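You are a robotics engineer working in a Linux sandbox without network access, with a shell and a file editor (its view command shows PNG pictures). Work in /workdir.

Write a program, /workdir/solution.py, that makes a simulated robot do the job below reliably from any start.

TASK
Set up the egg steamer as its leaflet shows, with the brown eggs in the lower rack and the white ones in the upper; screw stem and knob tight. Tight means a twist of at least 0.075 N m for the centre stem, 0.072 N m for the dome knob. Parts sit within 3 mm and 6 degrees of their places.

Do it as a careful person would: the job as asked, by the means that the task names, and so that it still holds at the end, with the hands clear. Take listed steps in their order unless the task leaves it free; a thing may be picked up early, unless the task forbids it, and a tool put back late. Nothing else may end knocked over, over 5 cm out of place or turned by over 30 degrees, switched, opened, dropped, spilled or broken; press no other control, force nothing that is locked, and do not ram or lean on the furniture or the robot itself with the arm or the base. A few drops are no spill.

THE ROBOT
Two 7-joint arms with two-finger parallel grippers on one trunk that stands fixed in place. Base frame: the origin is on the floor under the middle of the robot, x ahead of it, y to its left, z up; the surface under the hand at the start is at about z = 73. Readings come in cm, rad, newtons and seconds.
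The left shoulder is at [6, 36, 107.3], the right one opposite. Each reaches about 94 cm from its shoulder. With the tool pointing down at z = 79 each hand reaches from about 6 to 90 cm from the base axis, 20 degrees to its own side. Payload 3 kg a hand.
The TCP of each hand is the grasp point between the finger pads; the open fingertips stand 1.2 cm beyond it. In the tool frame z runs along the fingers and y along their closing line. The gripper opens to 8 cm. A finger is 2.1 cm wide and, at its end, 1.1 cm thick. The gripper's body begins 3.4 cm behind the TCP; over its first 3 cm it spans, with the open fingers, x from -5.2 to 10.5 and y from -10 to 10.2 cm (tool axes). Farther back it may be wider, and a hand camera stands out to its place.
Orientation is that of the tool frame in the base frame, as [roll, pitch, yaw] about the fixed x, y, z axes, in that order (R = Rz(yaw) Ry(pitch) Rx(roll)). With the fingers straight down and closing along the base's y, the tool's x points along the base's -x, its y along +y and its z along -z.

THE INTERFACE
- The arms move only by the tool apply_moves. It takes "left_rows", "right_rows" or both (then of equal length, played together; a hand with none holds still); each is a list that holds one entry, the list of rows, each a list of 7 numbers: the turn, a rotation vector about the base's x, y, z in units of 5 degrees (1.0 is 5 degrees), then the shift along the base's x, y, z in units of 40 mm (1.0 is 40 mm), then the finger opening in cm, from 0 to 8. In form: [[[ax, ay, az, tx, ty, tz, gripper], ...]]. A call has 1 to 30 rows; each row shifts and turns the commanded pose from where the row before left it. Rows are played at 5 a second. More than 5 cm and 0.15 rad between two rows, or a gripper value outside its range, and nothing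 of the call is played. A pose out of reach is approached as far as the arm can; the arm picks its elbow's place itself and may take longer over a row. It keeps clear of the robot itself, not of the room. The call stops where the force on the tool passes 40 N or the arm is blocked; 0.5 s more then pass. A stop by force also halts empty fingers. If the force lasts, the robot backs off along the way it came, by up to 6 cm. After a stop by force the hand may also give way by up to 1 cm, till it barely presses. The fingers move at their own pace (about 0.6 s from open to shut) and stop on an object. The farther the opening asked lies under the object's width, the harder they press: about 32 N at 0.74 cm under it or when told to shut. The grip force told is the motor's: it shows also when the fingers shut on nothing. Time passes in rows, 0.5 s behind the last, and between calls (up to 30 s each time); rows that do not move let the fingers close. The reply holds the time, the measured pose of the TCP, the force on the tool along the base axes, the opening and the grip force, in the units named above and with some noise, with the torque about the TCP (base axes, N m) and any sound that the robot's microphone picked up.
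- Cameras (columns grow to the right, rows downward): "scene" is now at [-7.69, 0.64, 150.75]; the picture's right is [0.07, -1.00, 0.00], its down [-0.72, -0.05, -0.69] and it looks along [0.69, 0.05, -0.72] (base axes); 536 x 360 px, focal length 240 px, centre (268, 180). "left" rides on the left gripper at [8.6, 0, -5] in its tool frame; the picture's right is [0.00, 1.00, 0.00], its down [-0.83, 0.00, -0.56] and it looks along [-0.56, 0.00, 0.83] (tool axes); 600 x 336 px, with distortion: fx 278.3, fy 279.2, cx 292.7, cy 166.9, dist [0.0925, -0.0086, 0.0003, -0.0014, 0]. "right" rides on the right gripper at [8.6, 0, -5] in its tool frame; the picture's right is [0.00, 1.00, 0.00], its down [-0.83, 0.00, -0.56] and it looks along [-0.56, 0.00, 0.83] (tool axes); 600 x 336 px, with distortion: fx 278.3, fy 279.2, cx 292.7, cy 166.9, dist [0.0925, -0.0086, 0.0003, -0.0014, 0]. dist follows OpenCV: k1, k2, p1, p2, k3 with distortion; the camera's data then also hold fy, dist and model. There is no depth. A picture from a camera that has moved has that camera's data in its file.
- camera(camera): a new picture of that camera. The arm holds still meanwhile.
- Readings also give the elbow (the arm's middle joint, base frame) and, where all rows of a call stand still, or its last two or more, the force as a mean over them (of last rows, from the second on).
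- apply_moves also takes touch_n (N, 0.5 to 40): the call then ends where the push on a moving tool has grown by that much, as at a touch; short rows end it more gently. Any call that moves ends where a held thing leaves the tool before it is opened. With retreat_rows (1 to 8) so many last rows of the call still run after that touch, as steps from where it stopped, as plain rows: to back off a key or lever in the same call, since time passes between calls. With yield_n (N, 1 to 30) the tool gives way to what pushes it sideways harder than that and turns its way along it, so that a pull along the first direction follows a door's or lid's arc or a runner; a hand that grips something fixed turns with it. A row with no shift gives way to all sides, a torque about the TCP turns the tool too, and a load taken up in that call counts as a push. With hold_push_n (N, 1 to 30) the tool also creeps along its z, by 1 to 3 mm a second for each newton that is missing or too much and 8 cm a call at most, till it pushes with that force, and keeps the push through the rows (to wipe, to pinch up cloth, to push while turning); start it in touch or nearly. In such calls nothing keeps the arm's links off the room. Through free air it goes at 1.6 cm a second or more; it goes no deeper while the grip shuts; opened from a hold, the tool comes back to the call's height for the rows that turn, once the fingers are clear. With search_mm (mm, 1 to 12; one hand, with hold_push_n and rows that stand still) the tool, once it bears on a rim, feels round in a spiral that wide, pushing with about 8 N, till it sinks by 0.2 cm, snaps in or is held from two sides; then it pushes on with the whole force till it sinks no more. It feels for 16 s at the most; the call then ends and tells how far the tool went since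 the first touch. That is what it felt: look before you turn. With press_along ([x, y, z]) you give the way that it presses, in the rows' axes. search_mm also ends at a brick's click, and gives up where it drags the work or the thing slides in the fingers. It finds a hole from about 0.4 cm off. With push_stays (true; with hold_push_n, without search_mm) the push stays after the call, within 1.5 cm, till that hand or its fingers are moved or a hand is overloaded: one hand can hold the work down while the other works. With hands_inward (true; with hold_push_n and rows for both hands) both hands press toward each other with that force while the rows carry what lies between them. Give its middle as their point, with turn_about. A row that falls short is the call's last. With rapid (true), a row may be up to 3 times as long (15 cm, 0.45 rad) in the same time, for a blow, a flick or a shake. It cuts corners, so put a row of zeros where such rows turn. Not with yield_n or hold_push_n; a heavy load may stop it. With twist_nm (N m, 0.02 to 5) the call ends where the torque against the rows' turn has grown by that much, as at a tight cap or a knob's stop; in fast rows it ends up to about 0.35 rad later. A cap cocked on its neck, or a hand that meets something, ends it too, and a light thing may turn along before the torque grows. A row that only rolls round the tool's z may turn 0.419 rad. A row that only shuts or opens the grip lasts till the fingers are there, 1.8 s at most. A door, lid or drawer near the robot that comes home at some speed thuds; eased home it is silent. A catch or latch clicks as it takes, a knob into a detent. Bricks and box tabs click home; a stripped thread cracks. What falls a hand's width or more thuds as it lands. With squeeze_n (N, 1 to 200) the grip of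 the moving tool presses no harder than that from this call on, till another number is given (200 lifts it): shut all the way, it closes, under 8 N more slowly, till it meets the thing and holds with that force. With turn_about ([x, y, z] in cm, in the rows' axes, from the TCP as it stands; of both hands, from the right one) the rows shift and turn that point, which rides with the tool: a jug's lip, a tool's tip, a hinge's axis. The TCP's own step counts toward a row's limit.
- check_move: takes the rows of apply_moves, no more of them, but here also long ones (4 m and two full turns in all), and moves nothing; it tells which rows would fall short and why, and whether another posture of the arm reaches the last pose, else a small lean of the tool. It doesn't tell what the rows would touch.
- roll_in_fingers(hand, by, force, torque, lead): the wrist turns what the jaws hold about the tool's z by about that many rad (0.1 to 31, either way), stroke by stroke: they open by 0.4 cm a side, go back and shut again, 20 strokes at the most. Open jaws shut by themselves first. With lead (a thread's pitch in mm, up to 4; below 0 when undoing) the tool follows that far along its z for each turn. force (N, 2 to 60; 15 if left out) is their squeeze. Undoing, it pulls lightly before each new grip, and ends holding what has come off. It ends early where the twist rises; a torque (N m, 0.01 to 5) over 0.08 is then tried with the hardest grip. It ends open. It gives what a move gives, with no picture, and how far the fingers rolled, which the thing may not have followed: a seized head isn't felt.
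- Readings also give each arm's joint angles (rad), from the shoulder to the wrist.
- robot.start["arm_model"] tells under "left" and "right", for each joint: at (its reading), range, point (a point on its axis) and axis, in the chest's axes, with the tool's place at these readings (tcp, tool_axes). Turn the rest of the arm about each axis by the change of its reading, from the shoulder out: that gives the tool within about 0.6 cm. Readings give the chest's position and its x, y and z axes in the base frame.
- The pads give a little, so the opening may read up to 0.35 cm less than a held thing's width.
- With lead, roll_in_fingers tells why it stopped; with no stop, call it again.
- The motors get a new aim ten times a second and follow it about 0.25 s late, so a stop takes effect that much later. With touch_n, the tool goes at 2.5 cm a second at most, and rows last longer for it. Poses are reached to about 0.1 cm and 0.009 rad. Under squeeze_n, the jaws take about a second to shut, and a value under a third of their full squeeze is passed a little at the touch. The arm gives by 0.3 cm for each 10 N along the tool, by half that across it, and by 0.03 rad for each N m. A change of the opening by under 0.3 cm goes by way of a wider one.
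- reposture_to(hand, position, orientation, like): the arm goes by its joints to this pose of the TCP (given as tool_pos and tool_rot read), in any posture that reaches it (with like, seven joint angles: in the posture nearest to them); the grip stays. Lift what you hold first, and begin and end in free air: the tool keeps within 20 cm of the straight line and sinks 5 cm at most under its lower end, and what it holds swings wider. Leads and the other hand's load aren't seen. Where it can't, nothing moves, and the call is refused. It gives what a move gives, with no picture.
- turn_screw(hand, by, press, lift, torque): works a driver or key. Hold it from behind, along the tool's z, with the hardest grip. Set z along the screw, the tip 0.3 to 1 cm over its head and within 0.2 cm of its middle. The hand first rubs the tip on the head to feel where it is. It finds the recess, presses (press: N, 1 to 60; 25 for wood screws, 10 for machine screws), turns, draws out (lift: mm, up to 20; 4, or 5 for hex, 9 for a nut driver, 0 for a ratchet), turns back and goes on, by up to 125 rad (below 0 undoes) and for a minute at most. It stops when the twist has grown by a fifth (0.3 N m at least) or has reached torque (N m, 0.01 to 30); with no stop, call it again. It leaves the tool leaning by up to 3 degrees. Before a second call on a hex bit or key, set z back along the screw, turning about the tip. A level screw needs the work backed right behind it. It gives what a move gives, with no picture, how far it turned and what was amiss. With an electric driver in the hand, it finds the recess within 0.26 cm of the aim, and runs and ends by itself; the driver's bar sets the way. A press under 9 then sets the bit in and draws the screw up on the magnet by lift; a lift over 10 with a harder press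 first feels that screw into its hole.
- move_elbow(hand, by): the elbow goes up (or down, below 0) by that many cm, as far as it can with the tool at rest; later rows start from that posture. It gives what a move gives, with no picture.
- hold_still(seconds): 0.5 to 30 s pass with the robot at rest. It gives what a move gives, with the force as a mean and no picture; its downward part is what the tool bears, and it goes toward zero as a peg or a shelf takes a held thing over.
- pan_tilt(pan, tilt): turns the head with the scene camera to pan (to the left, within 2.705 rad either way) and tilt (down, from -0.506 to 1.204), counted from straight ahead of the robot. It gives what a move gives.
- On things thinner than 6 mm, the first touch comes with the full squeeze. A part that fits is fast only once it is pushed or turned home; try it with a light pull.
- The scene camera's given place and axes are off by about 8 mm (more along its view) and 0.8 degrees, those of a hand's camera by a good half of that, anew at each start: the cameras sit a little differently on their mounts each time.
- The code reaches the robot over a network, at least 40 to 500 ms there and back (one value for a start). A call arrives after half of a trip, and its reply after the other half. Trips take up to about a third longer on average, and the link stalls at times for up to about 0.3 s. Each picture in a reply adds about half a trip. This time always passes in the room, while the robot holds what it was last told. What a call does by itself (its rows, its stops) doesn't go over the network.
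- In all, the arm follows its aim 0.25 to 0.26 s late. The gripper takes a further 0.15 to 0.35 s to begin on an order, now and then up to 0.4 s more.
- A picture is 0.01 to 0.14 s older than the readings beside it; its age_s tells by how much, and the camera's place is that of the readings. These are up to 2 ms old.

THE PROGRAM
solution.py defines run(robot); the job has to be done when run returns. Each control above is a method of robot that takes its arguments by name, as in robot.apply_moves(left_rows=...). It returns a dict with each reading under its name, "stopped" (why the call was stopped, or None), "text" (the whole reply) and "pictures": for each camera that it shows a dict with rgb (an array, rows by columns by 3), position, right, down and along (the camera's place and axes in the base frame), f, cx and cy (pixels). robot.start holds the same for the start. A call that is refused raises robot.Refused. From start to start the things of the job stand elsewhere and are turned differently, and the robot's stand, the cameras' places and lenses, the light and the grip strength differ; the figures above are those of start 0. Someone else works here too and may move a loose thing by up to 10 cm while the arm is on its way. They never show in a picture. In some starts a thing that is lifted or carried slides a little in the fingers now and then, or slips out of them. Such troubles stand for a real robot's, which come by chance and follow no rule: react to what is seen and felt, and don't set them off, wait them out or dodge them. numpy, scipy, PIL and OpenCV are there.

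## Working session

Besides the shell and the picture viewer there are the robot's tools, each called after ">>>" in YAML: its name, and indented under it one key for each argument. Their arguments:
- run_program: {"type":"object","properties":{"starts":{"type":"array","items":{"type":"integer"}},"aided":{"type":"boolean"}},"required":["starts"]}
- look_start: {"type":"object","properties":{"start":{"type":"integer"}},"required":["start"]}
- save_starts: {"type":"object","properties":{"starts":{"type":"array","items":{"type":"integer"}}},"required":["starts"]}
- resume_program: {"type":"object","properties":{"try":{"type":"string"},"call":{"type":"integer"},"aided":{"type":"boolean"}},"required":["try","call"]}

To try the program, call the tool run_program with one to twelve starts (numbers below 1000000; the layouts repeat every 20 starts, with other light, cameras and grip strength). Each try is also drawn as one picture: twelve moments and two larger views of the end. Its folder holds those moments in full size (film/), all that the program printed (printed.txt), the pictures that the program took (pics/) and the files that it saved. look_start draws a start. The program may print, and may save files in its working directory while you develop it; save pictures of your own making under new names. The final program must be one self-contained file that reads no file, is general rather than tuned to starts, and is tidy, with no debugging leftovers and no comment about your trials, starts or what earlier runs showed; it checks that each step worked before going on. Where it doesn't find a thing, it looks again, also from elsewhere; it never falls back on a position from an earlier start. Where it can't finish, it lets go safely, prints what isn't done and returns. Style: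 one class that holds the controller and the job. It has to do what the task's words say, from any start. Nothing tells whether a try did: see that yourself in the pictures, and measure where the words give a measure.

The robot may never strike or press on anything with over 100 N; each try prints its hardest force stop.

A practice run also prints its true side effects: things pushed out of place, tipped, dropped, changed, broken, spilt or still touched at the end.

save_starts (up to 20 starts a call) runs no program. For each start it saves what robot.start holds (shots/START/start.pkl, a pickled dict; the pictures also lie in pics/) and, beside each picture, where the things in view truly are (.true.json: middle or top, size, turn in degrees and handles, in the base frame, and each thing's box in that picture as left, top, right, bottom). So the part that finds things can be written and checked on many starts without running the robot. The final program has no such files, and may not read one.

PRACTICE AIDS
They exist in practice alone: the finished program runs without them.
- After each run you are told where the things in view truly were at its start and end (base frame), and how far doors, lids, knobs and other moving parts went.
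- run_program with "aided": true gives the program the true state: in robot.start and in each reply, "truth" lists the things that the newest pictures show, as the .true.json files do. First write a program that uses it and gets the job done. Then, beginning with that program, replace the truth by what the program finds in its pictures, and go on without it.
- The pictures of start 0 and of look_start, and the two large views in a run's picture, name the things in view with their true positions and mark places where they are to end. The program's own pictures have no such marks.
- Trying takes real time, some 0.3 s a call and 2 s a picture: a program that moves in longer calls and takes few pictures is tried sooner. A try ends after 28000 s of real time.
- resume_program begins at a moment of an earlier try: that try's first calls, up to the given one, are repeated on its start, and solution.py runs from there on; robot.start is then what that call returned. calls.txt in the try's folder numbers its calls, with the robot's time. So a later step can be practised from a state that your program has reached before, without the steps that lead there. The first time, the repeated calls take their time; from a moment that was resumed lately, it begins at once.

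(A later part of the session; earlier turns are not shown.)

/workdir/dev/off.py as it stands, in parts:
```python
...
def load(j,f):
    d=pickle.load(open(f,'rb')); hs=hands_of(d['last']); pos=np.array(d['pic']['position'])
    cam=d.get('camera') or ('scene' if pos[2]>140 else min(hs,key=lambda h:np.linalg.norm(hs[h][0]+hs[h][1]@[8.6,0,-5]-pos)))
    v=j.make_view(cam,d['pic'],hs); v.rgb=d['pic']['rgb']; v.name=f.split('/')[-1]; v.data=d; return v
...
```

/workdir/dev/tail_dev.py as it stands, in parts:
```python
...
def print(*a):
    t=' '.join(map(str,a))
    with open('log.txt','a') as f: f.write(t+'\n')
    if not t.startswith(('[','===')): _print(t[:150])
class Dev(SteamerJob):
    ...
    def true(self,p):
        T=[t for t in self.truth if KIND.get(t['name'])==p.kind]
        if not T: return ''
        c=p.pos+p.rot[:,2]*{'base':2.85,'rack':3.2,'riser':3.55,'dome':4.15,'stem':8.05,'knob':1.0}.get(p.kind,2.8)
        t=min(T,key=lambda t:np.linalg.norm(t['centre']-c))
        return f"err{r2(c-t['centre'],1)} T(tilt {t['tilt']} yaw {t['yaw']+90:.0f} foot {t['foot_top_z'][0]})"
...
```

>>> run_program:
  starts: [70,2,5,9,13,16]
  aided: true

```text
start 70: the program ran to its end; ended at 1155 s after 538 calls; force stops 0; side effects: none; picture: runs/053_start70/film.png
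truly, at the start (base frame, cm): steamer base middle [69.0, 4.5, 77.0], turned -90.0 degrees; egg rack middle [72.4, -28.3, 77.4], turned -90.0 degrees; brown egg middle [53.5, -8.9, 77.4], turned -90.0 degrees; brown egg middle [60.5, -8.9, 77.4], turned -90.0 degrees; brown egg middle [67.5, -8.9, 77.4], turned -90.0 degrees; brown egg middle [74.5, -8.9, 77.4], turned -90.0 degrees; egg rack middle [55.6, -28.3, 77.4], turned -90.0 degrees; white egg middle [53.5, -15.7, 77.4], turned -90.0 degrees; white egg middle [60.5, -15.7, 77.4], turned -90.0 degrees; white egg middle [67.5, -15.7, 77.4], turned -90.0 degrees; white egg middle [74.5, -15.7, 77.4], turned -90.0 degrees; riser ring middle [72.6, 36.0, 77.7], turned -90.0 degrees; steamer dome middle [55.4, 36.0, 78.3], turned -90.0 degrees; centre stem middle [70.0, 19.5, 82.5], turned -90.0 degrees; dome knob middle [59.0, 19.5, 75.2], turned -90.0 degrees; pulp egg holder middle [64.0, -12.3, 75.1], turned -90.0 degrees
truly, at the end (base frame, cm): steamer base middle [69.0, 4.6, 77.0], turned -90.0 degrees; egg rack middle [69.0, 4.6, 88.8], turned -89.0 degrees; brown egg middle [71.9, 7.5, 80.9], turned -159.0 degrees; brown egg middle [65.9, 7.5, 80.9], turned -111.0 degrees; brown egg middle [71.9, 1.5, 80.9], turned -51.0 degrees; brown egg middle [65.9, 1.5, 80.9], turned -116.0 degrees; egg rack middle [68.9, 4.5, 82.4], turned -90.0 degrees; white egg middle [71.9, 7.6, 87.3], turned -158.0 degrees; white egg middle [65.9, 7.5, 87.3], turned -92.0 degrees; white egg middle [72.1, 1.6, 87.3], turned -20.0 degrees; white egg middle [66.1, 1.5, 87.3], turned -90.0 degrees; riser ring middle [69.0, 4.6, 82.7], turned -64.0 degrees; steamer dome middle [55.4, 36.0, 78.3], turned -90.0 degrees; dome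 knob middle [59.0, 19.5, 75.2], turned -90.0 degrees; mill top nut middle [75.0, -51.3, 73.8], turned -90.0 degrees; pepper mill head middle [79.5, -45.2, 74.7], turned -90.0 degrees
INJECT brown egg tilt 22
Setback at "put the brown eggs in": injected
STAND UP brown egg [53.5, -9.2, 77.2] tilt 29 err[0.0, -0.0, 0.1] T(tilt 32 yaw 1 foot 73.4) v 31
STOOD tilt 2 err[0.1, 0.0, 0.1] T(tilt 0 yaw 3 foot 74.6) v 35
INJECT brown egg drop h3 off[-1.1, -0.5]
Setback at "put the brown eggs in": injected
STAND UP brown egg [60.9, -8.8, 77.5] tilt 15 err[0.0, -0.0, 0.1] T(tilt 14 yaw 10 foot 74.1) v 41
STOOD tilt 3 err[-0.1, -0.1, 0.1] T(tilt 0 yaw 10 foot 74.6) v 45
INJECT white egg tilt 12
Setback at "put the white eggs in": injected
STAND UP white egg [53.6, -15.3, 77.3] tilt 23 err[0.1, -0.0, 0.0] T(tilt 24 yaw 1 foot 73.6) v 72
STOOD tilt 1 err[-0.0, 0.0, 0.1] T(tilt 0 yaw -1 foot 74.6) v 76
INJECT white egg drop h5 off[-0.5, -0.8]
Setback at "put the white eggs in": injected
STAND UP white egg [60.8, -15.4, 77.5] tilt 15 err[0.0, -0.0, 0.1] T(tilt 15 yaw -7 foot 73.9) v 82
STOOD tilt 1 err[-0.0, -0.1, 0.1] T(tilt 0 yaw -4 foot 74.6) v 86
END 8

start 2: the program ran to its end; ended at 804 s after 364 calls; force stops 0; side effects: none; picture: runs/053_start2/film.png
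truly, at the start (base frame, cm): steamer base middle [69.0, 4.5, 77.0], turned -90.0 degrees; egg rack middle [72.4, -28.3, 77.4], turned -90.0 degrees; brown egg middle [53.5, -8.9, 77.4], turned -90.0 degrees; brown egg middle [60.5, -8.9, 77.4], turned -90.0 degrees; brown egg middle [67.5, -8.9, 77.4], turned -90.0 degrees; brown egg middle [74.5, -8.9, 77.4], turned -90.0 degrees; egg rack middle [55.6, -28.3, 77.4], turned -90.0 degrees; white egg middle [53.5, -15.7, 77.4], turned -90.0 degrees; white egg middle [60.5, -15.7, 77.4], turned -90.0 degrees; white egg middle [67.5, -15.7, 77.4], turned -90.0 degrees; white egg middle [74.5, -15.7, 77.4], turned -90.0 degrees; riser ring middle [72.6, 36.0, 77.7], turned -90.0 degrees; steamer dome middle [55.4, 36.0, 78.3], turned -90.0 degrees; centre stem middle [70.0, 19.5, 82.5], turned -90.0 degrees; dome knob middle [59.0, 19.5, 75.2], turned -90.0 degrees; pulp egg holder middle [64.0, -12.3, 75.1], turned -90.0 degrees
truly, at the end (base frame, cm): steamer base middle [69.0, 4.5, 77.0], turned -90.0 degrees; egg rack middle [72.4, -28.3, 77.4], turned -90.0 degrees; brown egg middle [71.9, 7.6, 80.9], turned -154.0 degrees; brown egg middle [60.2, -9.2, 77.5], turned -60.0 degrees; brown egg middle [67.5, -8.9, 77.4], turned -90.0 degrees; brown egg middle [74.5, -8.9, 77.4], turned -90.0 degrees; egg rack middle [69.0, 4.6, 82.4], turned -89.0 degrees; white egg middle [53.5, -15.7, 77.4], turned -90.0 degrees; white egg middle [60.5, -15.7, 77.4], turned -90.0 degrees; white egg middle [67.5, -15.7, 77.4], turned -90.0 degrees; white egg middle [74.5, -15.7, 77.4], turned -90.0 degrees; riser ring middle [72.6, 36.0, 77.7], turned -90.0 degrees; steamer dome middle [55.4, 36.0, 78.3], turned -90.0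 degrees; centre stem middle [69.0, 4.5, 86.9], turned -90.0 degrees; dome knob middle [59.0, 19.5, 75.2], turned -90.0 degrees; mill top nut middle [75.0, -51.3, 73.8], turned -90.0 degrees
INJECT brown egg tilt 34
Setback at "put the brown eggs in": injected
STAND UP brown egg [53.5, -9.1, 77.2] tilt 32 err[-0.1, 0.1, -0.0] T(tilt 33 yaw -1 foot 73.5) v 31
STOOD tilt 1 err[-0.1, 0.0, 0.0] T(tilt 0 yaw 1 foot 74.6) v 35
INJECT brown egg drop h6 off[0.8, 1.7]
Setback at "put the brown eggs in": injected
STAND UP brown egg [60.1, -9.2, 77.5] tilt 57 err[-0.1, 0.0, -0.0] T(tilt 57 yaw 30 foot 73.5) v 41
Setback at "put the brown eggs in": the hand met something on its way to the brown egg
STAND UP brown egg [60.1, -9.2, 77.5] tilt 56 err[-0.1, 0.0, -0.0] T(tilt 57 yaw 30 foot 73.5) v 45
Setback at "put the brown eggs in": the hand met something on its way to the brown egg
STAND UP brown egg [60.1, -9.2, 77.5] tilt 57 err[-0.1, 0.0, 0.0] T(tilt 57 yaw 30 foot 73.5) v 49
Setback at "put the brown eggs in": the hand met something on its way to the brown egg
STAND UP brown egg [60.1, -9.2, 77.5] tilt 56 err[-0.1, 0.0, -0.0] T(tilt 57 yaw 30 foot 73.5) v 53
Setback at "put the brown eggs in": the hand met something on its way to the brown egg
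STAND UP brown egg [60.1, -9.2, 77.5] tilt 57 err[-0.1, 0.0, 0.0] T(tilt 57 yaw 30 foot 73.5) v 57
Setback at "put the brown eggs in": the hand met something on its way to the brown egg
STAND UP brown egg [60.1, -9.2, 77.5] tilt 57 err[-0.1, 0.0, -0.0] T(tilt 57 yaw 30 foot 73.5) v 61
Setback at "put the brown eggs in": the hand met something on its way to the brown egg
STAND UP brown egg [60.1, -9.2, 77.5] tilt 57 err[-0.1, 0.0, -0.0] T(tilt 57 yaw 30 foot 73.5) v 65
Setback at "put the brown eggs in": the hand met something on its way to the brown egg
STAND UP brown egg [60.1, -9.2, 77.5] tilt 57 err[-0.1, 0.0, 0.0] T(tilt 57 yaw 30 foot 73.5) v 69
Setback at "put the brown eggs in": the hand met something on its way to the brown egg
STAND UP brown egg [60.1, -9.2, 77.5] tilt 57 err[-0.1, 0.0, -0.0] T(tilt 57 yaw 30 foot 73.5) v 73
Setback at "put the brown eggs in": the hand met something on its way to the brown egg
STAND UP brown egg [60.1, -9.2, 77.5] tilt 57 err[-0.1, 0.0, -0.0] T(tilt 57 yaw 30 foot 73.5) v 77
Setback at "put the brown eggs in": the hand met something on its way to the brown egg
GAVE UP put the brown eggs in
END 4

start 5: the program ran to its end; ended at 1177 s after 584 calls; force stops 0; side effects: none; picture: runs/053_start5/film.png
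truly, at the start (base frame, cm): steamer base middle [69.0, 4.5, 77.0], turned -90.0 degrees; egg rack middle [72.4, -28.3, 77.4], turned -90.0 degrees; brown egg middle [53.5, -8.9, 77.4], turned -90.0 degrees; brown egg middle [60.5, -8.9, 77.4], turned -90.0 degrees; brown egg middle [67.5, -8.9, 77.4], turned -90.0 degrees; brown egg middle [74.5, -8.9, 77.4], turned -90.0 degrees; egg rack middle [55.6, -28.3, 77.4], turned -90.0 degrees; white egg middle [53.5, -15.7, 77.4], turned -90.0 degrees; white egg middle [60.5, -15.7, 77.4], turned -90.0 degrees; white egg middle [67.5, -15.7, 77.4], turned -90.0 degrees; white egg middle [74.5, -15.7, 77.4], turned -90.0 degrees; riser ring middle [72.6, 36.0, 77.7], turned -90.0 degrees; steamer dome middle [55.4, 36.0, 78.3], turned -90.0 degrees; centre stem middle [70.0, 19.5, 82.5], turned -90.0 degrees; dome knob middle [59.0, 19.5, 75.2], turned -90.0 degrees; pulp egg holder middle [64.0, -12.3, 75.1], turned -90.0 degrees
truly, at the end (base frame, cm): steamer base middle [69.0, 4.5, 77.0], turned -90.0 degrees; egg rack middle [69.0, 4.6, 88.8], turned -90.0 degrees; brown egg middle [72.0, 7.5, 80.9], turned -160.0 degrees; brown egg middle [66.0, 7.5, 80.9], turned -69.0 degrees; brown egg middle [71.9, 1.5, 80.9], turned -54.0 degrees; brown egg middle [65.9, 1.5, 80.9], turned -117.0 degrees; egg rack middle [69.0, 4.5, 82.4], turned -91.0 degrees; white egg middle [72.0, 7.6, 87.3], turned -167.0 degrees; white egg middle [66.0, 7.6, 87.3], turned -89.0 degrees; white egg middle [72.0, 1.6, 87.3], turned -19.0 degrees; white egg middle [66.0, 1.6, 87.3], turned -90.0 degrees; riser ring middle [69.0, 4.4, 82.7], turned -60.0 degrees; steamer dome middle [55.4, 36.0, 78.3], turned -90.0 degrees; dome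 knob middle [59.0, 19.5, 75.2], turned -90.0 degrees; mill top nut middle [75.0, -51.3, 73.8], turned -90.0 degrees; pepper mill head middle [79.5, -45.2, 74.7], turned -90.0 degrees
INJECT brown egg tilt 28
Setback at "put the brown eggs in": injected
STAND UP brown egg [53.6, -9.1, 77.2] tilt 28 err[-0.0, 0.1, -0.0] T(tilt 31 yaw -1 foot 73.5) v 31
STOOD tilt 1 err[-0.0, 0.1, 0.0] T(tilt 0 yaw 1 foot 74.6) v 35
INJECT brown egg drop h4 off[1.0, -0.3]
Setback at "put the brown eggs in": injected
STAND UP brown egg [60.2, -8.5, 77.4] tilt 13 err[-0.0, 0.1, 0.0] T(tilt 15 yaw 6 foot 73.9) v 41
STOOD tilt 1 err[-0.0, 0.1, 0.0] T(tilt 0 yaw 6 foot 74.6) v 45
Setback at "put the riser ring on": the riser is not where it was
INJECT white egg tilt 19
Setback at "put the white eggs in": injected
STAND UP white egg [53.2, -15.5, 77.2] tilt 26 err[-0.1, 0.1, 0.0] T(tilt 29 yaw -1 foot 73.7) v 80
STOOD tilt 1 err[0.0, 0.1, 0.0] T(tilt 0 yaw -1 foot 74.6) v 84
   ! 445 apply_moves ['stopped in row 5 (left hand): the held thing left the tool; the commanded pose is now the measured one']
Setback at "put the white eggs in": the white egg has left the fingers
STAND UP white egg [60.8, -15.9, 77.4] tilt 11 err[0.1, 0.1, 0.0] T(tilt 12 yaw -2 foot 74.0) v 90
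STOOD tilt 2 err[0.0, 0.0, 0.1] T(tilt 0 yaw -1 foot 74.6) v 94
INJECT white egg drop h5 off[-0.1, -0.6]
Setback at "put the white eggs in": injected
STAND UP white egg [60.4, -15.3, 77.4] tilt 16 err[0.0, 0.0, 0.1] T(tilt 16 yaw 2 foot 73.9) v 98
STOOD tilt 1 err[0.0, 0.1, 0.0] T(tilt 0 yaw 3 foot 74.6) v 102
END 8

start 9: the program ran to its end; ended at 1077 s after 570 calls; force stops 0; side effects: none; picture: runs/053_start9/film.png
truly, at the start (base frame, cm): steamer base middle [69.0, 4.5, 77.0], turned -90.0 degrees; egg rack middle [72.4, -28.3, 77.4], turned -90.0 degrees; brown egg middle [53.5, -8.9, 77.4], turned -90.0 degrees; brown egg middle [60.5, -8.9, 77.4], turned -90.0 degrees; brown egg middle [67.5, -8.9, 77.4], turned -90.0 degrees; brown egg middle [74.5, -8.9, 77.4], turned -90.0 degrees; egg rack middle [55.6, -28.3, 77.4], turned -90.0 degrees; white egg middle [53.5, -15.7, 77.4], turned -90.0 degrees; white egg middle [60.5, -15.7, 77.4], turned -90.0 degrees; white egg middle [67.5, -15.7, 77.4], turned -90.0 degrees; white egg middle [74.5, -15.7, 77.4], turned -90.0 degrees; riser ring middle [72.6, 36.0, 77.7], turned -90.0 degrees; steamer dome middle [55.4, 36.0, 78.3], turned -90.0 degrees; centre stem middle [70.0, 19.5, 82.5], turned -90.0 degrees; dome knob middle [59.0, 19.5, 75.2], turned -90.0 degrees; stem holder middle [70.0, 19.5, 75.6], turned -90.0 degrees
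truly, at the end (base frame, cm): steamer base middle [69.0, 4.5, 77.0], turned -90.0 degrees; egg rack middle [69.1, 4.5, 88.8], turned -90.0 degrees; brown egg middle [72.0, 7.4, 80.9], turned -150.0 degrees; brown egg middle [66.0, 7.4, 80.9], turned -119.0 degrees; brown egg middle [72.0, 1.4, 80.9], turned -56.0 degrees; brown egg middle [66.0, 1.4, 80.9], turned -117.0 degrees; egg rack middle [69.0, 4.4, 82.4], turned -90.0 degrees; white egg middle [72.1, 7.5, 87.3], turned -153.0 degrees; white egg middle [66.1, 7.5, 87.3], turned -93.0 degrees; white egg middle [72.1, 1.5, 87.3], turned -20.0 degrees; white egg middle [66.1, 1.5, 87.3], turned -86.0 degrees; riser ring middle [69.1, 4.6, 82.7], turned -60.0 degrees; steamer dome middle [55.4, 36.0, 78.3], turned -90.0 degrees; dome knob middle [59.0, 19.5, 75.2], turned -90.0 degrees; mill top nut middle [75.0, -51.3, 73.8], turned -90.0 degrees; pepper mill head middle [79.5, -45.2, 74.7], turned -90.0 degrees
INJECT brown egg tilt 22
Setback at "put the brown eggs in": injected
STAND UP brown egg [53.8, -8.7, 77.3] tilt 26 err[0.1, -0.1, 0.1] T(tilt 26 yaw 3 foot 73.4) v 31
   ! 169 apply_moves ['stopped in row 5 (right hand): the held thing left the tool; the commanded pose is now the measured one']
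Setback at "put the brown eggs in": the brown egg has left the fingers
STAND UP brown egg [53.8, -9.1, 77.3] tilt 27 err[0.1, -0.1, 0.1] T(tilt 30 yaw 6 foot 73.4) v 35
STOOD tilt 2 err[0.1, -0.0, 0.1] T(tilt 0 yaw 10 foot 74.6) v 39
   ! 225 apply_moves ['stopped in row 1 (left hand): the held thing left the tool; the commanded pose is now the measured one']
Setback at "put the brown eggs in": the brown egg has left the fingers
STAND UP brown egg [60.8, -8.7, 77.3] tilt 31 err[0.1, -0.1, 0.2] T(tilt 31 yaw -4 foot 73.2) v 45
STOOD tilt 2 err[0.1, -0.1, 0.1] T(tilt 0 yaw -8 foot 74.6) v 49
Setback at "put the riser ring on": the riser does not sit well
INJECT white egg tilt 33
Setback at "put the white eggs in": injected
STAND UP white egg [53.4, -15.5, 77.3] tilt 33 err[-0.0, -0.1, 0.2] T(tilt 32 yaw 0 foot 73.5) v 79
STOOD tilt 1 err[0.0, -0.1, 0.1] T(tilt 0 yaw 1 foot 74.6) v 83
INJECT white egg drop h6 off[-0.1, -1.4]
Setback at "put the white eggs in": injected
STAND UP white egg [60.5, -15.4, 77.3] tilt 30 err[-0.0, -0.0, 0.2] T(tilt 32 yaw 0 foot 73.4) v 89
STOOD tilt 2 err[0.0, -0.1, 0.1] T(tilt 0 yaw 3 foot 74.6) v 93
END 8

start 13: the program ran to its end; ended at 716 s after 290 calls; force stops 0; side effects: none; picture: runs/053_start13/film.png
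truly, at the start (base frame, cm): steamer base middle [69.0, 4.5, 77.0], turned -90.0 degrees; egg rack middle [72.4, -28.3, 77.4], turned -90.0 degrees; brown egg middle [53.5, -8.9, 77.4], turned -90.0 degrees; brown egg middle [60.5, -8.9, 77.4], turned -90.0 degrees; brown egg middle [67.5, -8.9, 77.4], turned -90.0 degrees; brown egg middle [74.5, -8.9, 77.4], turned -90.0 degrees; egg rack middle [55.6, -28.3, 77.4], turned -90.0 degrees; white egg middle [53.5, -15.7, 77.4], turned -90.0 degrees; white egg middle [60.5, -15.7, 77.4], turned -90.0 degrees; white egg middle [67.5, -15.7, 77.4], turned -90.0 degrees; white egg middle [74.5, -15.7, 77.4], turned -90.0 degrees; riser ring middle [72.6, 36.0, 77.7], turned -90.0 degrees; steamer dome middle [55.4, 36.0, 78.3], turned -90.0 degrees; centre stem middle [70.0, 19.5, 82.5], turned -90.0 degrees; dome knob middle [59.0, 19.5, 75.2], turned -90.0 degrees; stem holder middle [70.0, 19.5, 75.6], turned -90.0 degrees
truly, at the end (base frame, cm): steamer base middle [69.0, 4.5, 77.0], turned -90.0 degrees; egg rack middle [72.4, -28.3, 77.4], turned -90.0 degrees; brown egg middle [72.1, 7.4, 80.9], turned -157.0 degrees; brown egg middle [60.8, -9.0, 77.2], turned -82.0 degrees; brown egg middle [67.5, -8.9, 77.4], turned -90.0 degrees; brown egg middle [74.5, -8.9, 77.4], turned -90.0 degrees; egg rack middle [69.0, 4.4, 82.4], turned -91.0 degrees; white egg middle [53.5, -15.7, 77.4], turned -90.0 degrees; white egg middle [60.5, -15.7, 77.4], turned -90.0 degrees; white egg middle [67.5, -15.7, 77.4], turned -90.0 degrees; white egg middle [74.5, -15.7, 77.4], turned -90.0 degrees; riser ring middle [72.6, 36.0, 77.7], turned -90.0 degrees; steamer dome middle [55.4, 36.0, 78.3], turned -90.0 degrees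; centre stem middle [69.0, 4.5, 86.9], turned -81.0 degrees; dome knob middle [59.0, 19.5, 75.2], turned -90.0 degrees; mill top nut middle [75.0, -51.3, 73.8], turned -90.0 degrees
INJECT brown egg tilt 33
Setback at "put the brown eggs in": injected
STAND UP brown egg [53.8, -9.0, 77.3] tilt 29 err[-0.0, -0.0, 0.1] T(tilt 29 yaw 7 foot 73.5) v 31
STOOD tilt 2 err[0.0, -0.0, 0.1] T(tilt 0 yaw 8 foot 74.6) v 35
INJECT brown egg drop h5 off[-0.4, 0.4]
Setback at "put the brown eggs in": injected
STAND UP brown egg [60.8, -9.1, 77.3] tilt 29 err[0.0, -0.1, 0.1] T(tilt 31 yaw 8 foot 73.3) v 41
Setback at "put the brown eggs in": there is no way to stand the brown egg up
STAND UP brown egg [60.8, -9.1, 77.3] tilt 30 err[-0.0, -0.1, 0.1] T(tilt 31 yaw 8 foot 73.3) v 44
Setback at "put the brown eggs in": there is no way to stand the brown egg up
STAND UP brown egg [60.8, -9.1, 77.3] tilt 30 err[-0.0, -0.1, 0.1] T(tilt 31 yaw 8 foot 73.3) v 47
Setback at "put the brown eggs in": there is no way to stand the brown egg up
STAND UP brown egg [60.8, -9.1, 77.3] tilt 30 err[-0.0, -0.1, 0.1] T(tilt 31 yaw 8 foot 73.3) v 50
Setback at "put the brown eggs in": there is no way to stand the brown egg up
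STAND UP brown egg [60.8, -9.1, 77.2] tilt 30 err[-0.0, -0.1, 0.0] T(tilt 31 yaw 8 foot 73.3) v 53
Setback at "put the brown eggs in": there is no way to stand the brown egg up
STAND UP brown egg [60.8, -9.1, 77.3] tilt 31 err[-0.0, -0.1, 0.1] T(tilt 31 yaw 8 foot 73.3) v 56
Setback at "put the brown eggs in": there is no way to stand the brown egg up
STAND UP brown egg [60.8, -9.1, 77.3] tilt 30 err[-0.0, -0.1, 0.1] T(tilt 31 yaw 8 foot 73.3) v 59
Setback at "put the brown eggs in": there is no way to stand the brown egg up
STAND UP brown egg [60.8, -9.1, 77.3] tilt 30 err[0.0, -0.1, 0.1] T(tilt 31 yaw 8 foot 73.3) v 62
Setback at "put the brown eggs in": there is no way to stand the brown egg up
STAND UP brown egg [60.8, -9.1, 77.3] tilt 30 err[-0.0, -0.1, 0.1] T(tilt 31 yaw 8 foot 73.3) v 65
Setback at "put the brown eggs in": there is no way to stand the brown egg up
STAND UP brown egg [60.8, -9.1, 77.3] tilt 29 err[0.0, -0.1, 0.1] T(tilt 31 yaw 8 foot 73.3) v 68
Setback at "put the brown eggs in": there is no way to stand the brown egg up
GAVE UP put the brown eggs in
END 4

start 16: the program ran to its end; ended at 750 s after 288 calls; force stops 0; side effects: none; picture: runs/053_start16/film.png
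truly, at the start (base frame, cm): steamer base middle [69.0, 4.5, 77.0], turned -90.0 degrees; egg rack middle [72.4, -28.3, 77.4], turned -90.0 degrees; brown egg middle [53.5, -8.9, 77.4], turned -90.0 degrees; brown egg middle [60.5, -8.9, 77.4], turned -90.0 degrees; brown egg middle [67.5, -8.9, 77.4], turned -90.0 degrees; brown egg middle [74.5, -8.9, 77.4], turned -90.0 degrees; egg rack middle [55.6, -28.3, 77.4], turned -90.0 degrees; white egg middle [53.5, -15.7, 77.4], turned -90.0 degrees; white egg middle [60.5, -15.7, 77.4], turned -90.0 degrees; white egg middle [67.5, -15.7, 77.4], turned -90.0 degrees; white egg middle [74.5, -15.7, 77.4], turned -90.0 degrees; riser ring middle [72.6, 36.0, 77.7], turned -90.0 degrees; steamer dome middle [55.4, 36.0, 78.3], turned -90.0 degrees; centre stem middle [70.0, 19.5, 82.5], turned -90.0 degrees; dome knob middle [59.0, 19.5, 75.2], turned -90.0 degrees; stem holder middle [70.0, 19.5, 75.6], turned -90.0 degrees
truly, at the end (base frame, cm): steamer base middle [69.0, 4.5, 77.0], turned -90.0 degrees; egg rack middle [72.4, -28.3, 77.4], turned -90.0 degrees; brown egg middle [72.1, 7.5, 80.9], turned -155.0 degrees; brown egg middle [60.4, -8.5, 77.4], turned -95.0 degrees; brown egg middle [67.5, -8.9, 77.4], turned -90.0 degrees; brown egg middle [74.5, -8.9, 77.4], turned -90.0 degrees; egg rack middle [69.0, 4.6, 82.4], turned -91.0 degrees; white egg middle [53.5, -15.7, 77.4], turned -90.0 degrees; white egg middle [60.5, -15.7, 77.4], turned -90.0 degrees; white egg middle [67.5, -15.7, 77.4], turned -90.0 degrees; white egg middle [74.5, -15.7, 77.4], turned -90.0 degrees; riser ring middle [72.6, 36.0, 77.7], turned -90.0 degrees; steamer dome middle [55.4, 36.0, 78.3], turned -90.0 degrees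; centre stem middle [69.0, 4.5, 86.9], turned -89.0 degrees; dome knob middle [59.0, 19.5, 75.2], turned -90.0 degrees; mill top nut middle [75.0, -51.3, 73.8], turned -90.0 degrees
INJECT brown egg tilt 28
Setback at "put the brown eggs in": injected
STAND UP brown egg [53.3, -9.2, 77.4] tilt 20 err[-0.1, -0.0, 0.1] T(tilt 22 yaw 2 foot 73.7) v 31
STOOD tilt 1 err[-0.1, -0.0, 0.1] T(tilt 0 yaw 0 foot 74.6) v 35
INJECT brown egg drop h5 off[1.1, -1.6]
Setback at "put the brown eggs in": injected
STAND UP brown egg [60.4, -8.5, 77.5] tilt 56 err[-0.0, 0.0, 0.1] T(tilt 56 yaw -5 foot 73.6) v 42
Setback at "put the brown eggs in": there is no way to stand the brown egg up
STAND UP brown egg [60.4, -8.4, 77.5] tilt 54 err[-0.0, 0.1, 0.1] T(tilt 56 yaw -5 foot 73.6) v 45
Setback at "put the brown eggs in": there is no way to stand the brown egg up
STAND UP brown egg [60.4, -8.4, 77.5] tilt 56 err[-0.0, 0.1, 0.1] T(tilt 56 yaw -5 foot 73.6) v 48
Setback at "put the brown eggs in": there is no way to stand the brown egg up
STAND UP brown egg [60.4, -8.4, 77.5] tilt 55 err[-0.0, 0.1, 0.1] T(tilt 56 yaw -5 foot 73.6) v 51
Setback at "put the brown eggs in": there is no way to stand the brown egg up
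STAND UP brown egg [60.3, -8.4, 77.5] tilt 56 err[-0.1, 0.1, 0.1] T(tilt 56 yaw -5 foot 73.6) v 54
Setback at "put the brown eggs in": there is no way to stand the brown egg up
STAND UP brown egg [60.4, -8.4, 77.5] tilt 55 err[-0.0, 0.1, 0.1] T(tilt 56 yaw -5 foot 73.6) v 57
Setback at "put the brown eggs in": there is no way to stand the brown egg up
STAND UP brown egg [60.4, -8.4, 77.5] tilt 56 err[-0.0, 0.1, 0.1] T(tilt 56 yaw -5 foot 73.6) v 60
Setback at "put the brown eggs in": there is no way to stand the brown egg up
STAND UP brown egg [60.4, -8.4, 77.5] tilt 55 err[-0.0, 0.1, 0.1] T(tilt 56 yaw -5 foot 73.6) v 63
Setback at "put the brown eggs in": there is no way to stand the brown egg up
STAND UP brown egg [60.4, -8.4, 77.5] tilt 55 err[-0.0, 0.1, 0.1] T(tilt 56 yaw -5 foot 73.6) v 66
Setback at "put the brown eggs in": there is no way to stand the brown egg up
STAND UP brown egg [60.4, -8.4, 77.5] tilt 55 err[-0.0, 0.1, 0.1] T(tilt 56 yaw -5 foot 73.6) v 69
Setback at "put the brown eggs in": there is no way to stand the brown egg up
GAVE UP put the brown eggs in
END 4
```

```bash
cd /workdir && ls runs/053_start13/*.pkl | grep state; ls runs/053_start2/*.pkl | grep state; grep -n "met something" -B3 runs/053_start2/log.txt | head -20; cat dev/mo.py; cat dev/ed.py; grep -n "check_move" runs/053_start13/calls.txt | head -5; grep -c check_move runs/053_start13/calls.txt runs/053_start16/calls.txt; python - <<'EOF'
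import json,glob
f=sorted(glob.glob('shots/*/pics/*scene*.true.json'))[0]
for t in json.load(open(f)) if isinstance(json.load(open(f)),list) else json.load(open(f)).get('things',[]):
    if 'holder' in t['name']: print(t)
EOF
```

```text
runs/053_start13/state_orient.pkl
runs/053_start13/state_rack1.pkl
runs/053_start13/state_setback155.pkl
runs/053_start13/state_setback212.pkl
runs/053_start13/state_setback222.pkl
runs/053_start13/state_setback229.pkl
runs/053_start13/state_setback236.pkl
runs/053_start13/state_setback244.pkl
runs/053_start13/state_setback251.pkl
runs/053_start13/state_setback258.pkl
runs/053_start13/state_setback265.pkl
runs/053_start13/state_setback273.pkl
runs/053_start13/state_setback280.pkl
runs/053_start13/state_stem.pkl
runs/053_start13/state_survey.pkl
runs/053_start2/state_orient.pkl
runs/053_start2/state_rack1.pkl
runs/053_start2/state_setback153.pkl
runs/053_start2/state_setback213.pkl
runs/053_start2/state_setback227.pkl
runs/053_start2/state_setback240.pkl
runs/053_start2/state_setback254.pkl
runs/053_start2/state_setback267.pkl
runs/053_start2/state_setback281.pkl
runs/053_start2/state_setback294.pkl
runs/053_start2/state_setback308.pkl
runs/053_start2/state_setback321.pkl
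runs/053_start2/state_setback335.pkl
runs/053_start2/state_stem.pkl
runs/053_start2/state_survey.pkl
25-=== setback213 done at call 213 t 410.1 cpu 62 q [1.1, 0.7, -0.5, 1.8, 0.6, 0.4, -0.3] [0.4, -0.0, -0.6, 2.3, -0.0, 0.9, -0.2]
26-[224 v41 t430] found brown egg False [60.99, -7.0, 75.95] tilt 56.6 yaw 36 sh 0.92/224 err[-0.1, 0.0, -0.0] T(tilt 57 yaw 30 foot 73.5) | base [68.96, 4.47, 74.21] err[-0.0, -0.0, 0.1] T(tilt 0 yaw 0 foot 74.2)
27-STAND UP brown egg [60.1, -9.2, 77.5] tilt 57 err[-0.1, 0.0, -0.0] T(tilt 57 yaw 30 foot 73.5) v 41
28:Setback at "put the brown eggs in": the hand met something on its way to the brown egg
29-=== setback227 done at call 227 t 449.6 cpu 73 q [0.2, -0.0, -0.4, 2.3, -0.0, 0.9, -0.2] [0.1, 0.7, 0.3, 2.3, -0.5, -0.2, -0.7]
30-[237 v45 t466] found brown egg False [61.03, -7.05, 75.93] tilt 56.1 yaw 37 sh 0.94/223 err[-0.1, 0.0, -0.0] T(tilt 57 yaw 30 foot 73.5) | base [68.96, 4.47, 74.2] err[-0.0, -0.0, 0.1] T(tilt 0 yaw 0 foot 74.2)
31-STAND UP brown egg [60.1, -9.2, 77.5] tilt 56 err[-0.1, 0.0, -0.0] T(tilt 57 yaw 30 foot 73.5) v 45
32:Setback at "put the brown eggs in": the hand met something on its way to the brown egg
33-=== setback240 done at call 240 t 484.9 cpu 85 q [0.2, -0.0, -0.4, 2.3, -0.0, 0.9, -0.2] [0.4, 0.7, -0.1, 2.1, -1.2, -0.3, 0.0]
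34-[251 v49 t504] found brown egg False [61.01, -7.02, 75.97] tilt 56.8 yaw -53 sh 0.91/224 err[-0.1, 0.0, 0.0] T(tilt 57 yaw 30 foot 73.5) | base [68.97, 4.48, 74.2] err[-0.0, -0.0, 0.0] T(tilt 0 yaw 0 foot 74.2)
35-STAND UP brown egg [60.1, -9.2, 77.5] tilt 57 err[-0.1, 0.0, 0.0] T(tilt 57 yaw 30 foot 73.5) v 49
36:Setback at "put the brown eggs in": the hand met something on its way to the brown egg
37-=== setback254 done at call 254 t 524.4 cpu 98 q [0.2, -0.0, -0.4, 2.3, -0.0, 0.9, -0.2] [0.1, 0.7, 0.2, 2.2, -0.7, -0.3, -0.5]
38-[264 v53 t540] found brown egg False [60.98, -7.02, 75.93] tilt 56.1 yaw 35 sh 0.93/222 err[-0.1, 0.0, -0.0] T(tilt 57 yaw 30 foot 73.5) | base [68.97, 4.48, 74.19] err[-0.0, -0.0, 0.0] T(tilt 0 yaw 0 foot 74.2)
39-STAND UP brown egg [60.1, -9.2, 77.5] tilt 56 err[-0.1, 0.0, -0.0] T(tilt 57 yaw 30 foot 73.5) v 53
40:Setback at "put the brown eggs in": the hand met something on its way to the brown egg
41-=== setback267 done at call 267 t 561.7 cpu 111 q [0.2, -0.0, -0.4, 2.3, -0.0, 0.9, -0.2] [-0.1, 0.7, 0.3, 2.0, -1.7, -0.1, 0.4]
42-[278 v57 t581] found brown egg False [61.01, -7.01, 75.96] tilt 56.6 yaw 36 sh 0.92/223 err[-0.1, 0.0, 0.0] T(tilt 57 yaw 30 foot 73.5) | base [68.97, 4.48, 74.19] err[-0.0, -0.0, 0.0] T(tilt 0 yaw 0 foot 74.2)
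43-STAND UP brown egg [60.1, -9.2, 77.5] tilt 57 err[-0.1, 0.0, 0.0] T(tilt 57 yaw 30 foot 73.5) v 57
44:Setback at "put the brown eggs in": the hand met something on its way to the brown egg
import sys,json,glob
from PIL import Image,ImageDraw
import numpy as np
run=sys.argv[1]; ns=sys.argv[2:]
W,H=480,269; cols=3
im=Image.new('RGB',(W*cols,H*((len(ns)+cols-1)//cols)))
for k,n in enumerate(ns):
    f=glob.glob(f'runs/{run}/pics/{int(n):03d}_*.png')[0]
    t=Image.open(f).convert('RGB').resize((W,H),Image.LANCZOS); ImageDraw.Draw(t).text((4,4),f.split('/')[-1],fill='red')
    im.paste(t,(W*(k%cols),H*(k//cols)))
    d=json.load(open(f[:-4]+'.json')); print(n,np.round(d['position'],1),np.round(d['along'],2))
im.save('dev/v.png')
def sub(path, old, new, cnt=1):
    path='/workdir/src/'+path
    s=open(path).read(); assert s.count(old)>=1,(path,old); open(path,'w').write(s.replace(old,new) if cnt==0 else s.replace(old,new,cnt))
def between(path, a, b, new):
    path='/workdir/src/'+path
    s=open(path).read(); i=s.index(a); k=s.index(b,i) if b else len(s); open(path,'w').write(s[:i]+new+s[k:])
166:166 326.7 s check_move
runs/053_start13/calls.txt:1
runs/053_start16/calls.txt:1
{'name': 'pulp egg holder', 'centre': [64.0, -12.3, 75.1], 'size': [12.0, 26.0, 1.8], 'yaw': -90.0, 'tilt': 0, 'foot_top_z': [74.2, 76.0], 'box': [297, 162, 327, 208]}
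```

```bash
cd /workdir && sed -n 214,230p runs/053_start2/calls.txt; ls runs/053_start2/pics | sed -n 40,50p; python dev/mo.py 053_start2 39 40 41 42
```

```text
214 410.1 s apply_moves
215 410.9 s apply_moves
216 411.9 s apply_moves
217 413.7 s apply_moves
218 417.5 s apply_moves
219 420.7 s reposture_to
220 424.5 s apply_moves
221 424.6 s camera
222 427.5 s apply_moves
223 427.6 s camera
224 430.3 s apply_moves
225 430.4 s camera
226 441.6 s check_move
227 446.5 s apply_moves
228 446.6 s camera
229 449.6 s apply_moves
230 450.5 s apply_moves
036_right.png
053_left.json
053_left.png
054_right.json
054_right.png
132_left.json
132_left.png
133_right.json
133_right.png
137_left.json
137_left.pngTraceback (most recent call last):
  File "/workdir/dev/mo.py", line 8, in <module>
    f=glob.glob(f'runs/{run}/pics/{int(n):03d}_*.png')[0]
      ~~~~~~~~~~~~~~~~~~~~~~~~~~~~~~~~~~~~~~~~~~~~~~~~^^^
IndexError: list index out of range
```

View /workdir/dev/v.png

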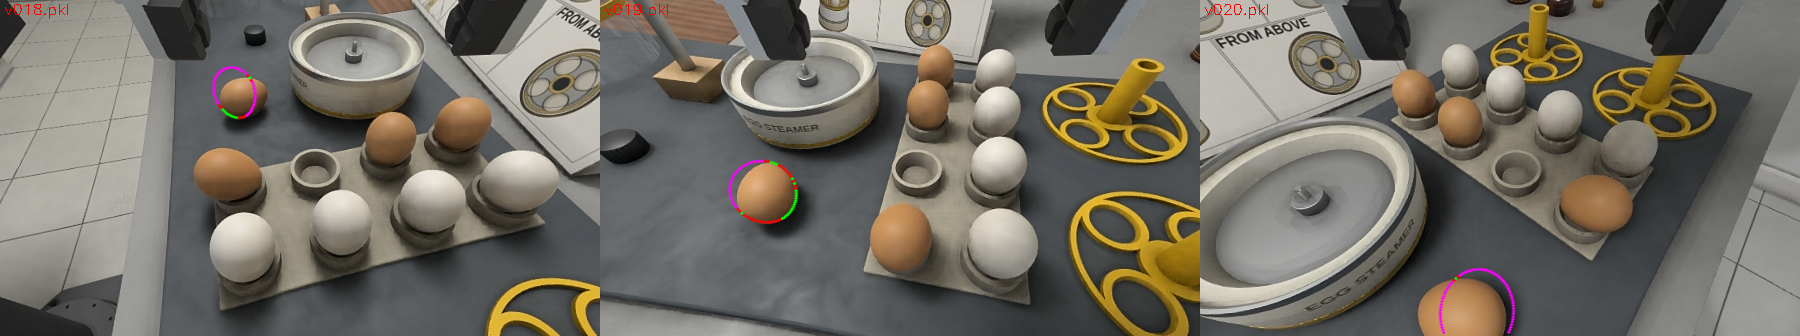

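```bash
cd /workdir && python dev/mo.py 053_start2 221 223 225 228 && python - <<'EOF'
import pickle
d=pickle.load(open('/workdir/runs/053_start2/state_setback227.pkl','rb'))
r=d['readings']; print({k:v for k,v in r.items() if k.startswith('right') or k in('text','stopped')})
EOF
```

```text
Traceback (most recent call last):
  File "/workdir/dev/mo.py", line 8, in <module>
    f=glob.glob(f'runs/{run}/pics/{int(n):03d}_*.png')[0]
      ~~~~~~~~~~~~~~~~~~~~~~~~~~~~~~~~~~~~~~~~~~~~~~~~^^^
IndexError: list index out of range
```

View /workdir/dev/v.png

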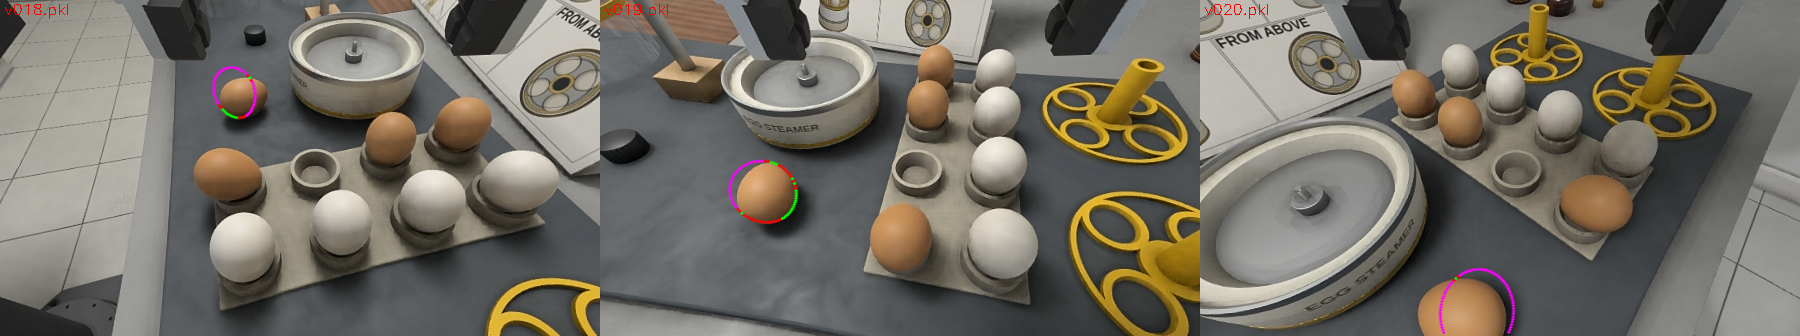

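```bash
cd /workdir && ls runs/053_start2/pics/*.png | xargs -n1 basename | tr '\n' ' '; python - <<'EOF'
import pickle,numpy as np
from PIL import Image
d=pickle.load(open('/workdir/runs/053_start2/state_setback227.pkl','rb'))
r=d['readings']; print({k:v for k,v in r.items() if k.startswith('right') or k in('stopped',)})
ims=[pickle.load(open(f'/workdir/runs/053_start2/v{n:03d}.pkl','rb'))['pic']['rgb'] for n in (39,40,42)]
Image.fromarray(np.hstack(ims).astype('uint8')).save('/workdir/dev/v.png')
EOF
```

```text
000_left.png 000_right.png 000_scene.png 002_left.png 003_right.png 005_left.png 006_right.png 009_left.png 010_right.png 012_left.png 013_right.png 016_left.png 017_right.png 019_left.png 020_right.png 023_left.png 032_left.png 033_right.png 035_left.png 036_right.png 053_left.png 054_right.png 132_left.png 133_right.png 137_left.png 140_right.png 149_right.png 150_left.png 167_right.png 168_left.png 172_left.png 188_right.png 191_right.png 193_right.png 197_right.png 211_right.png 213_right.png 215_right.png 219_left.png 228_left.png 240_left.png 257_right.png 259_right.png 261_right.png 265_right.png 272_right.png 274_right.png 276_right.png 280_right.png 288_right.png 290_right.png 293_right.png 296_right.png 304_right.png 306_right.png 308_right.png 311_right.png 320_right.png 322_right.png 324_right.png 328_right.png 335_right.png 337_right.png 339_right.png 343_right.png 351_right.png 353_right.png 355_right.png 359_right.png 366_right.png 368_right.png 370_right.png 374_right.png 382_right.png 384_right.png 386_right.png 390_right.png 397_right.png 399_right.png 401_right.png 405_right.png {'stopped': "stopped in row 12 (right hand): the force on the tool changed by as much as was asked; the commanded pose now lies on the row's line, as far along as the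 tool got", 'right_tool_pos': [59.51, -9.98, 79.27], 'right_tool_rot': [-2.789, 0.403, -1.594], 'right_force': [-0.2, -0.1, 1.5], 'right_moment': [-0.06, 0.07, 0.02], 'right_width': 4.97, 'right_finger_force': 0.0, 'right_joint angles': [0.052, 0.654, 0.262, 2.258, -0.518, -0.239, -0.717], 'right_elbow': [31.44, -32.62, 127.37], 'right_mean force': [-0.02, 0.07, -0.24], "right joints allow a turn about the tool's z of": [4.887, -4.014]}
```

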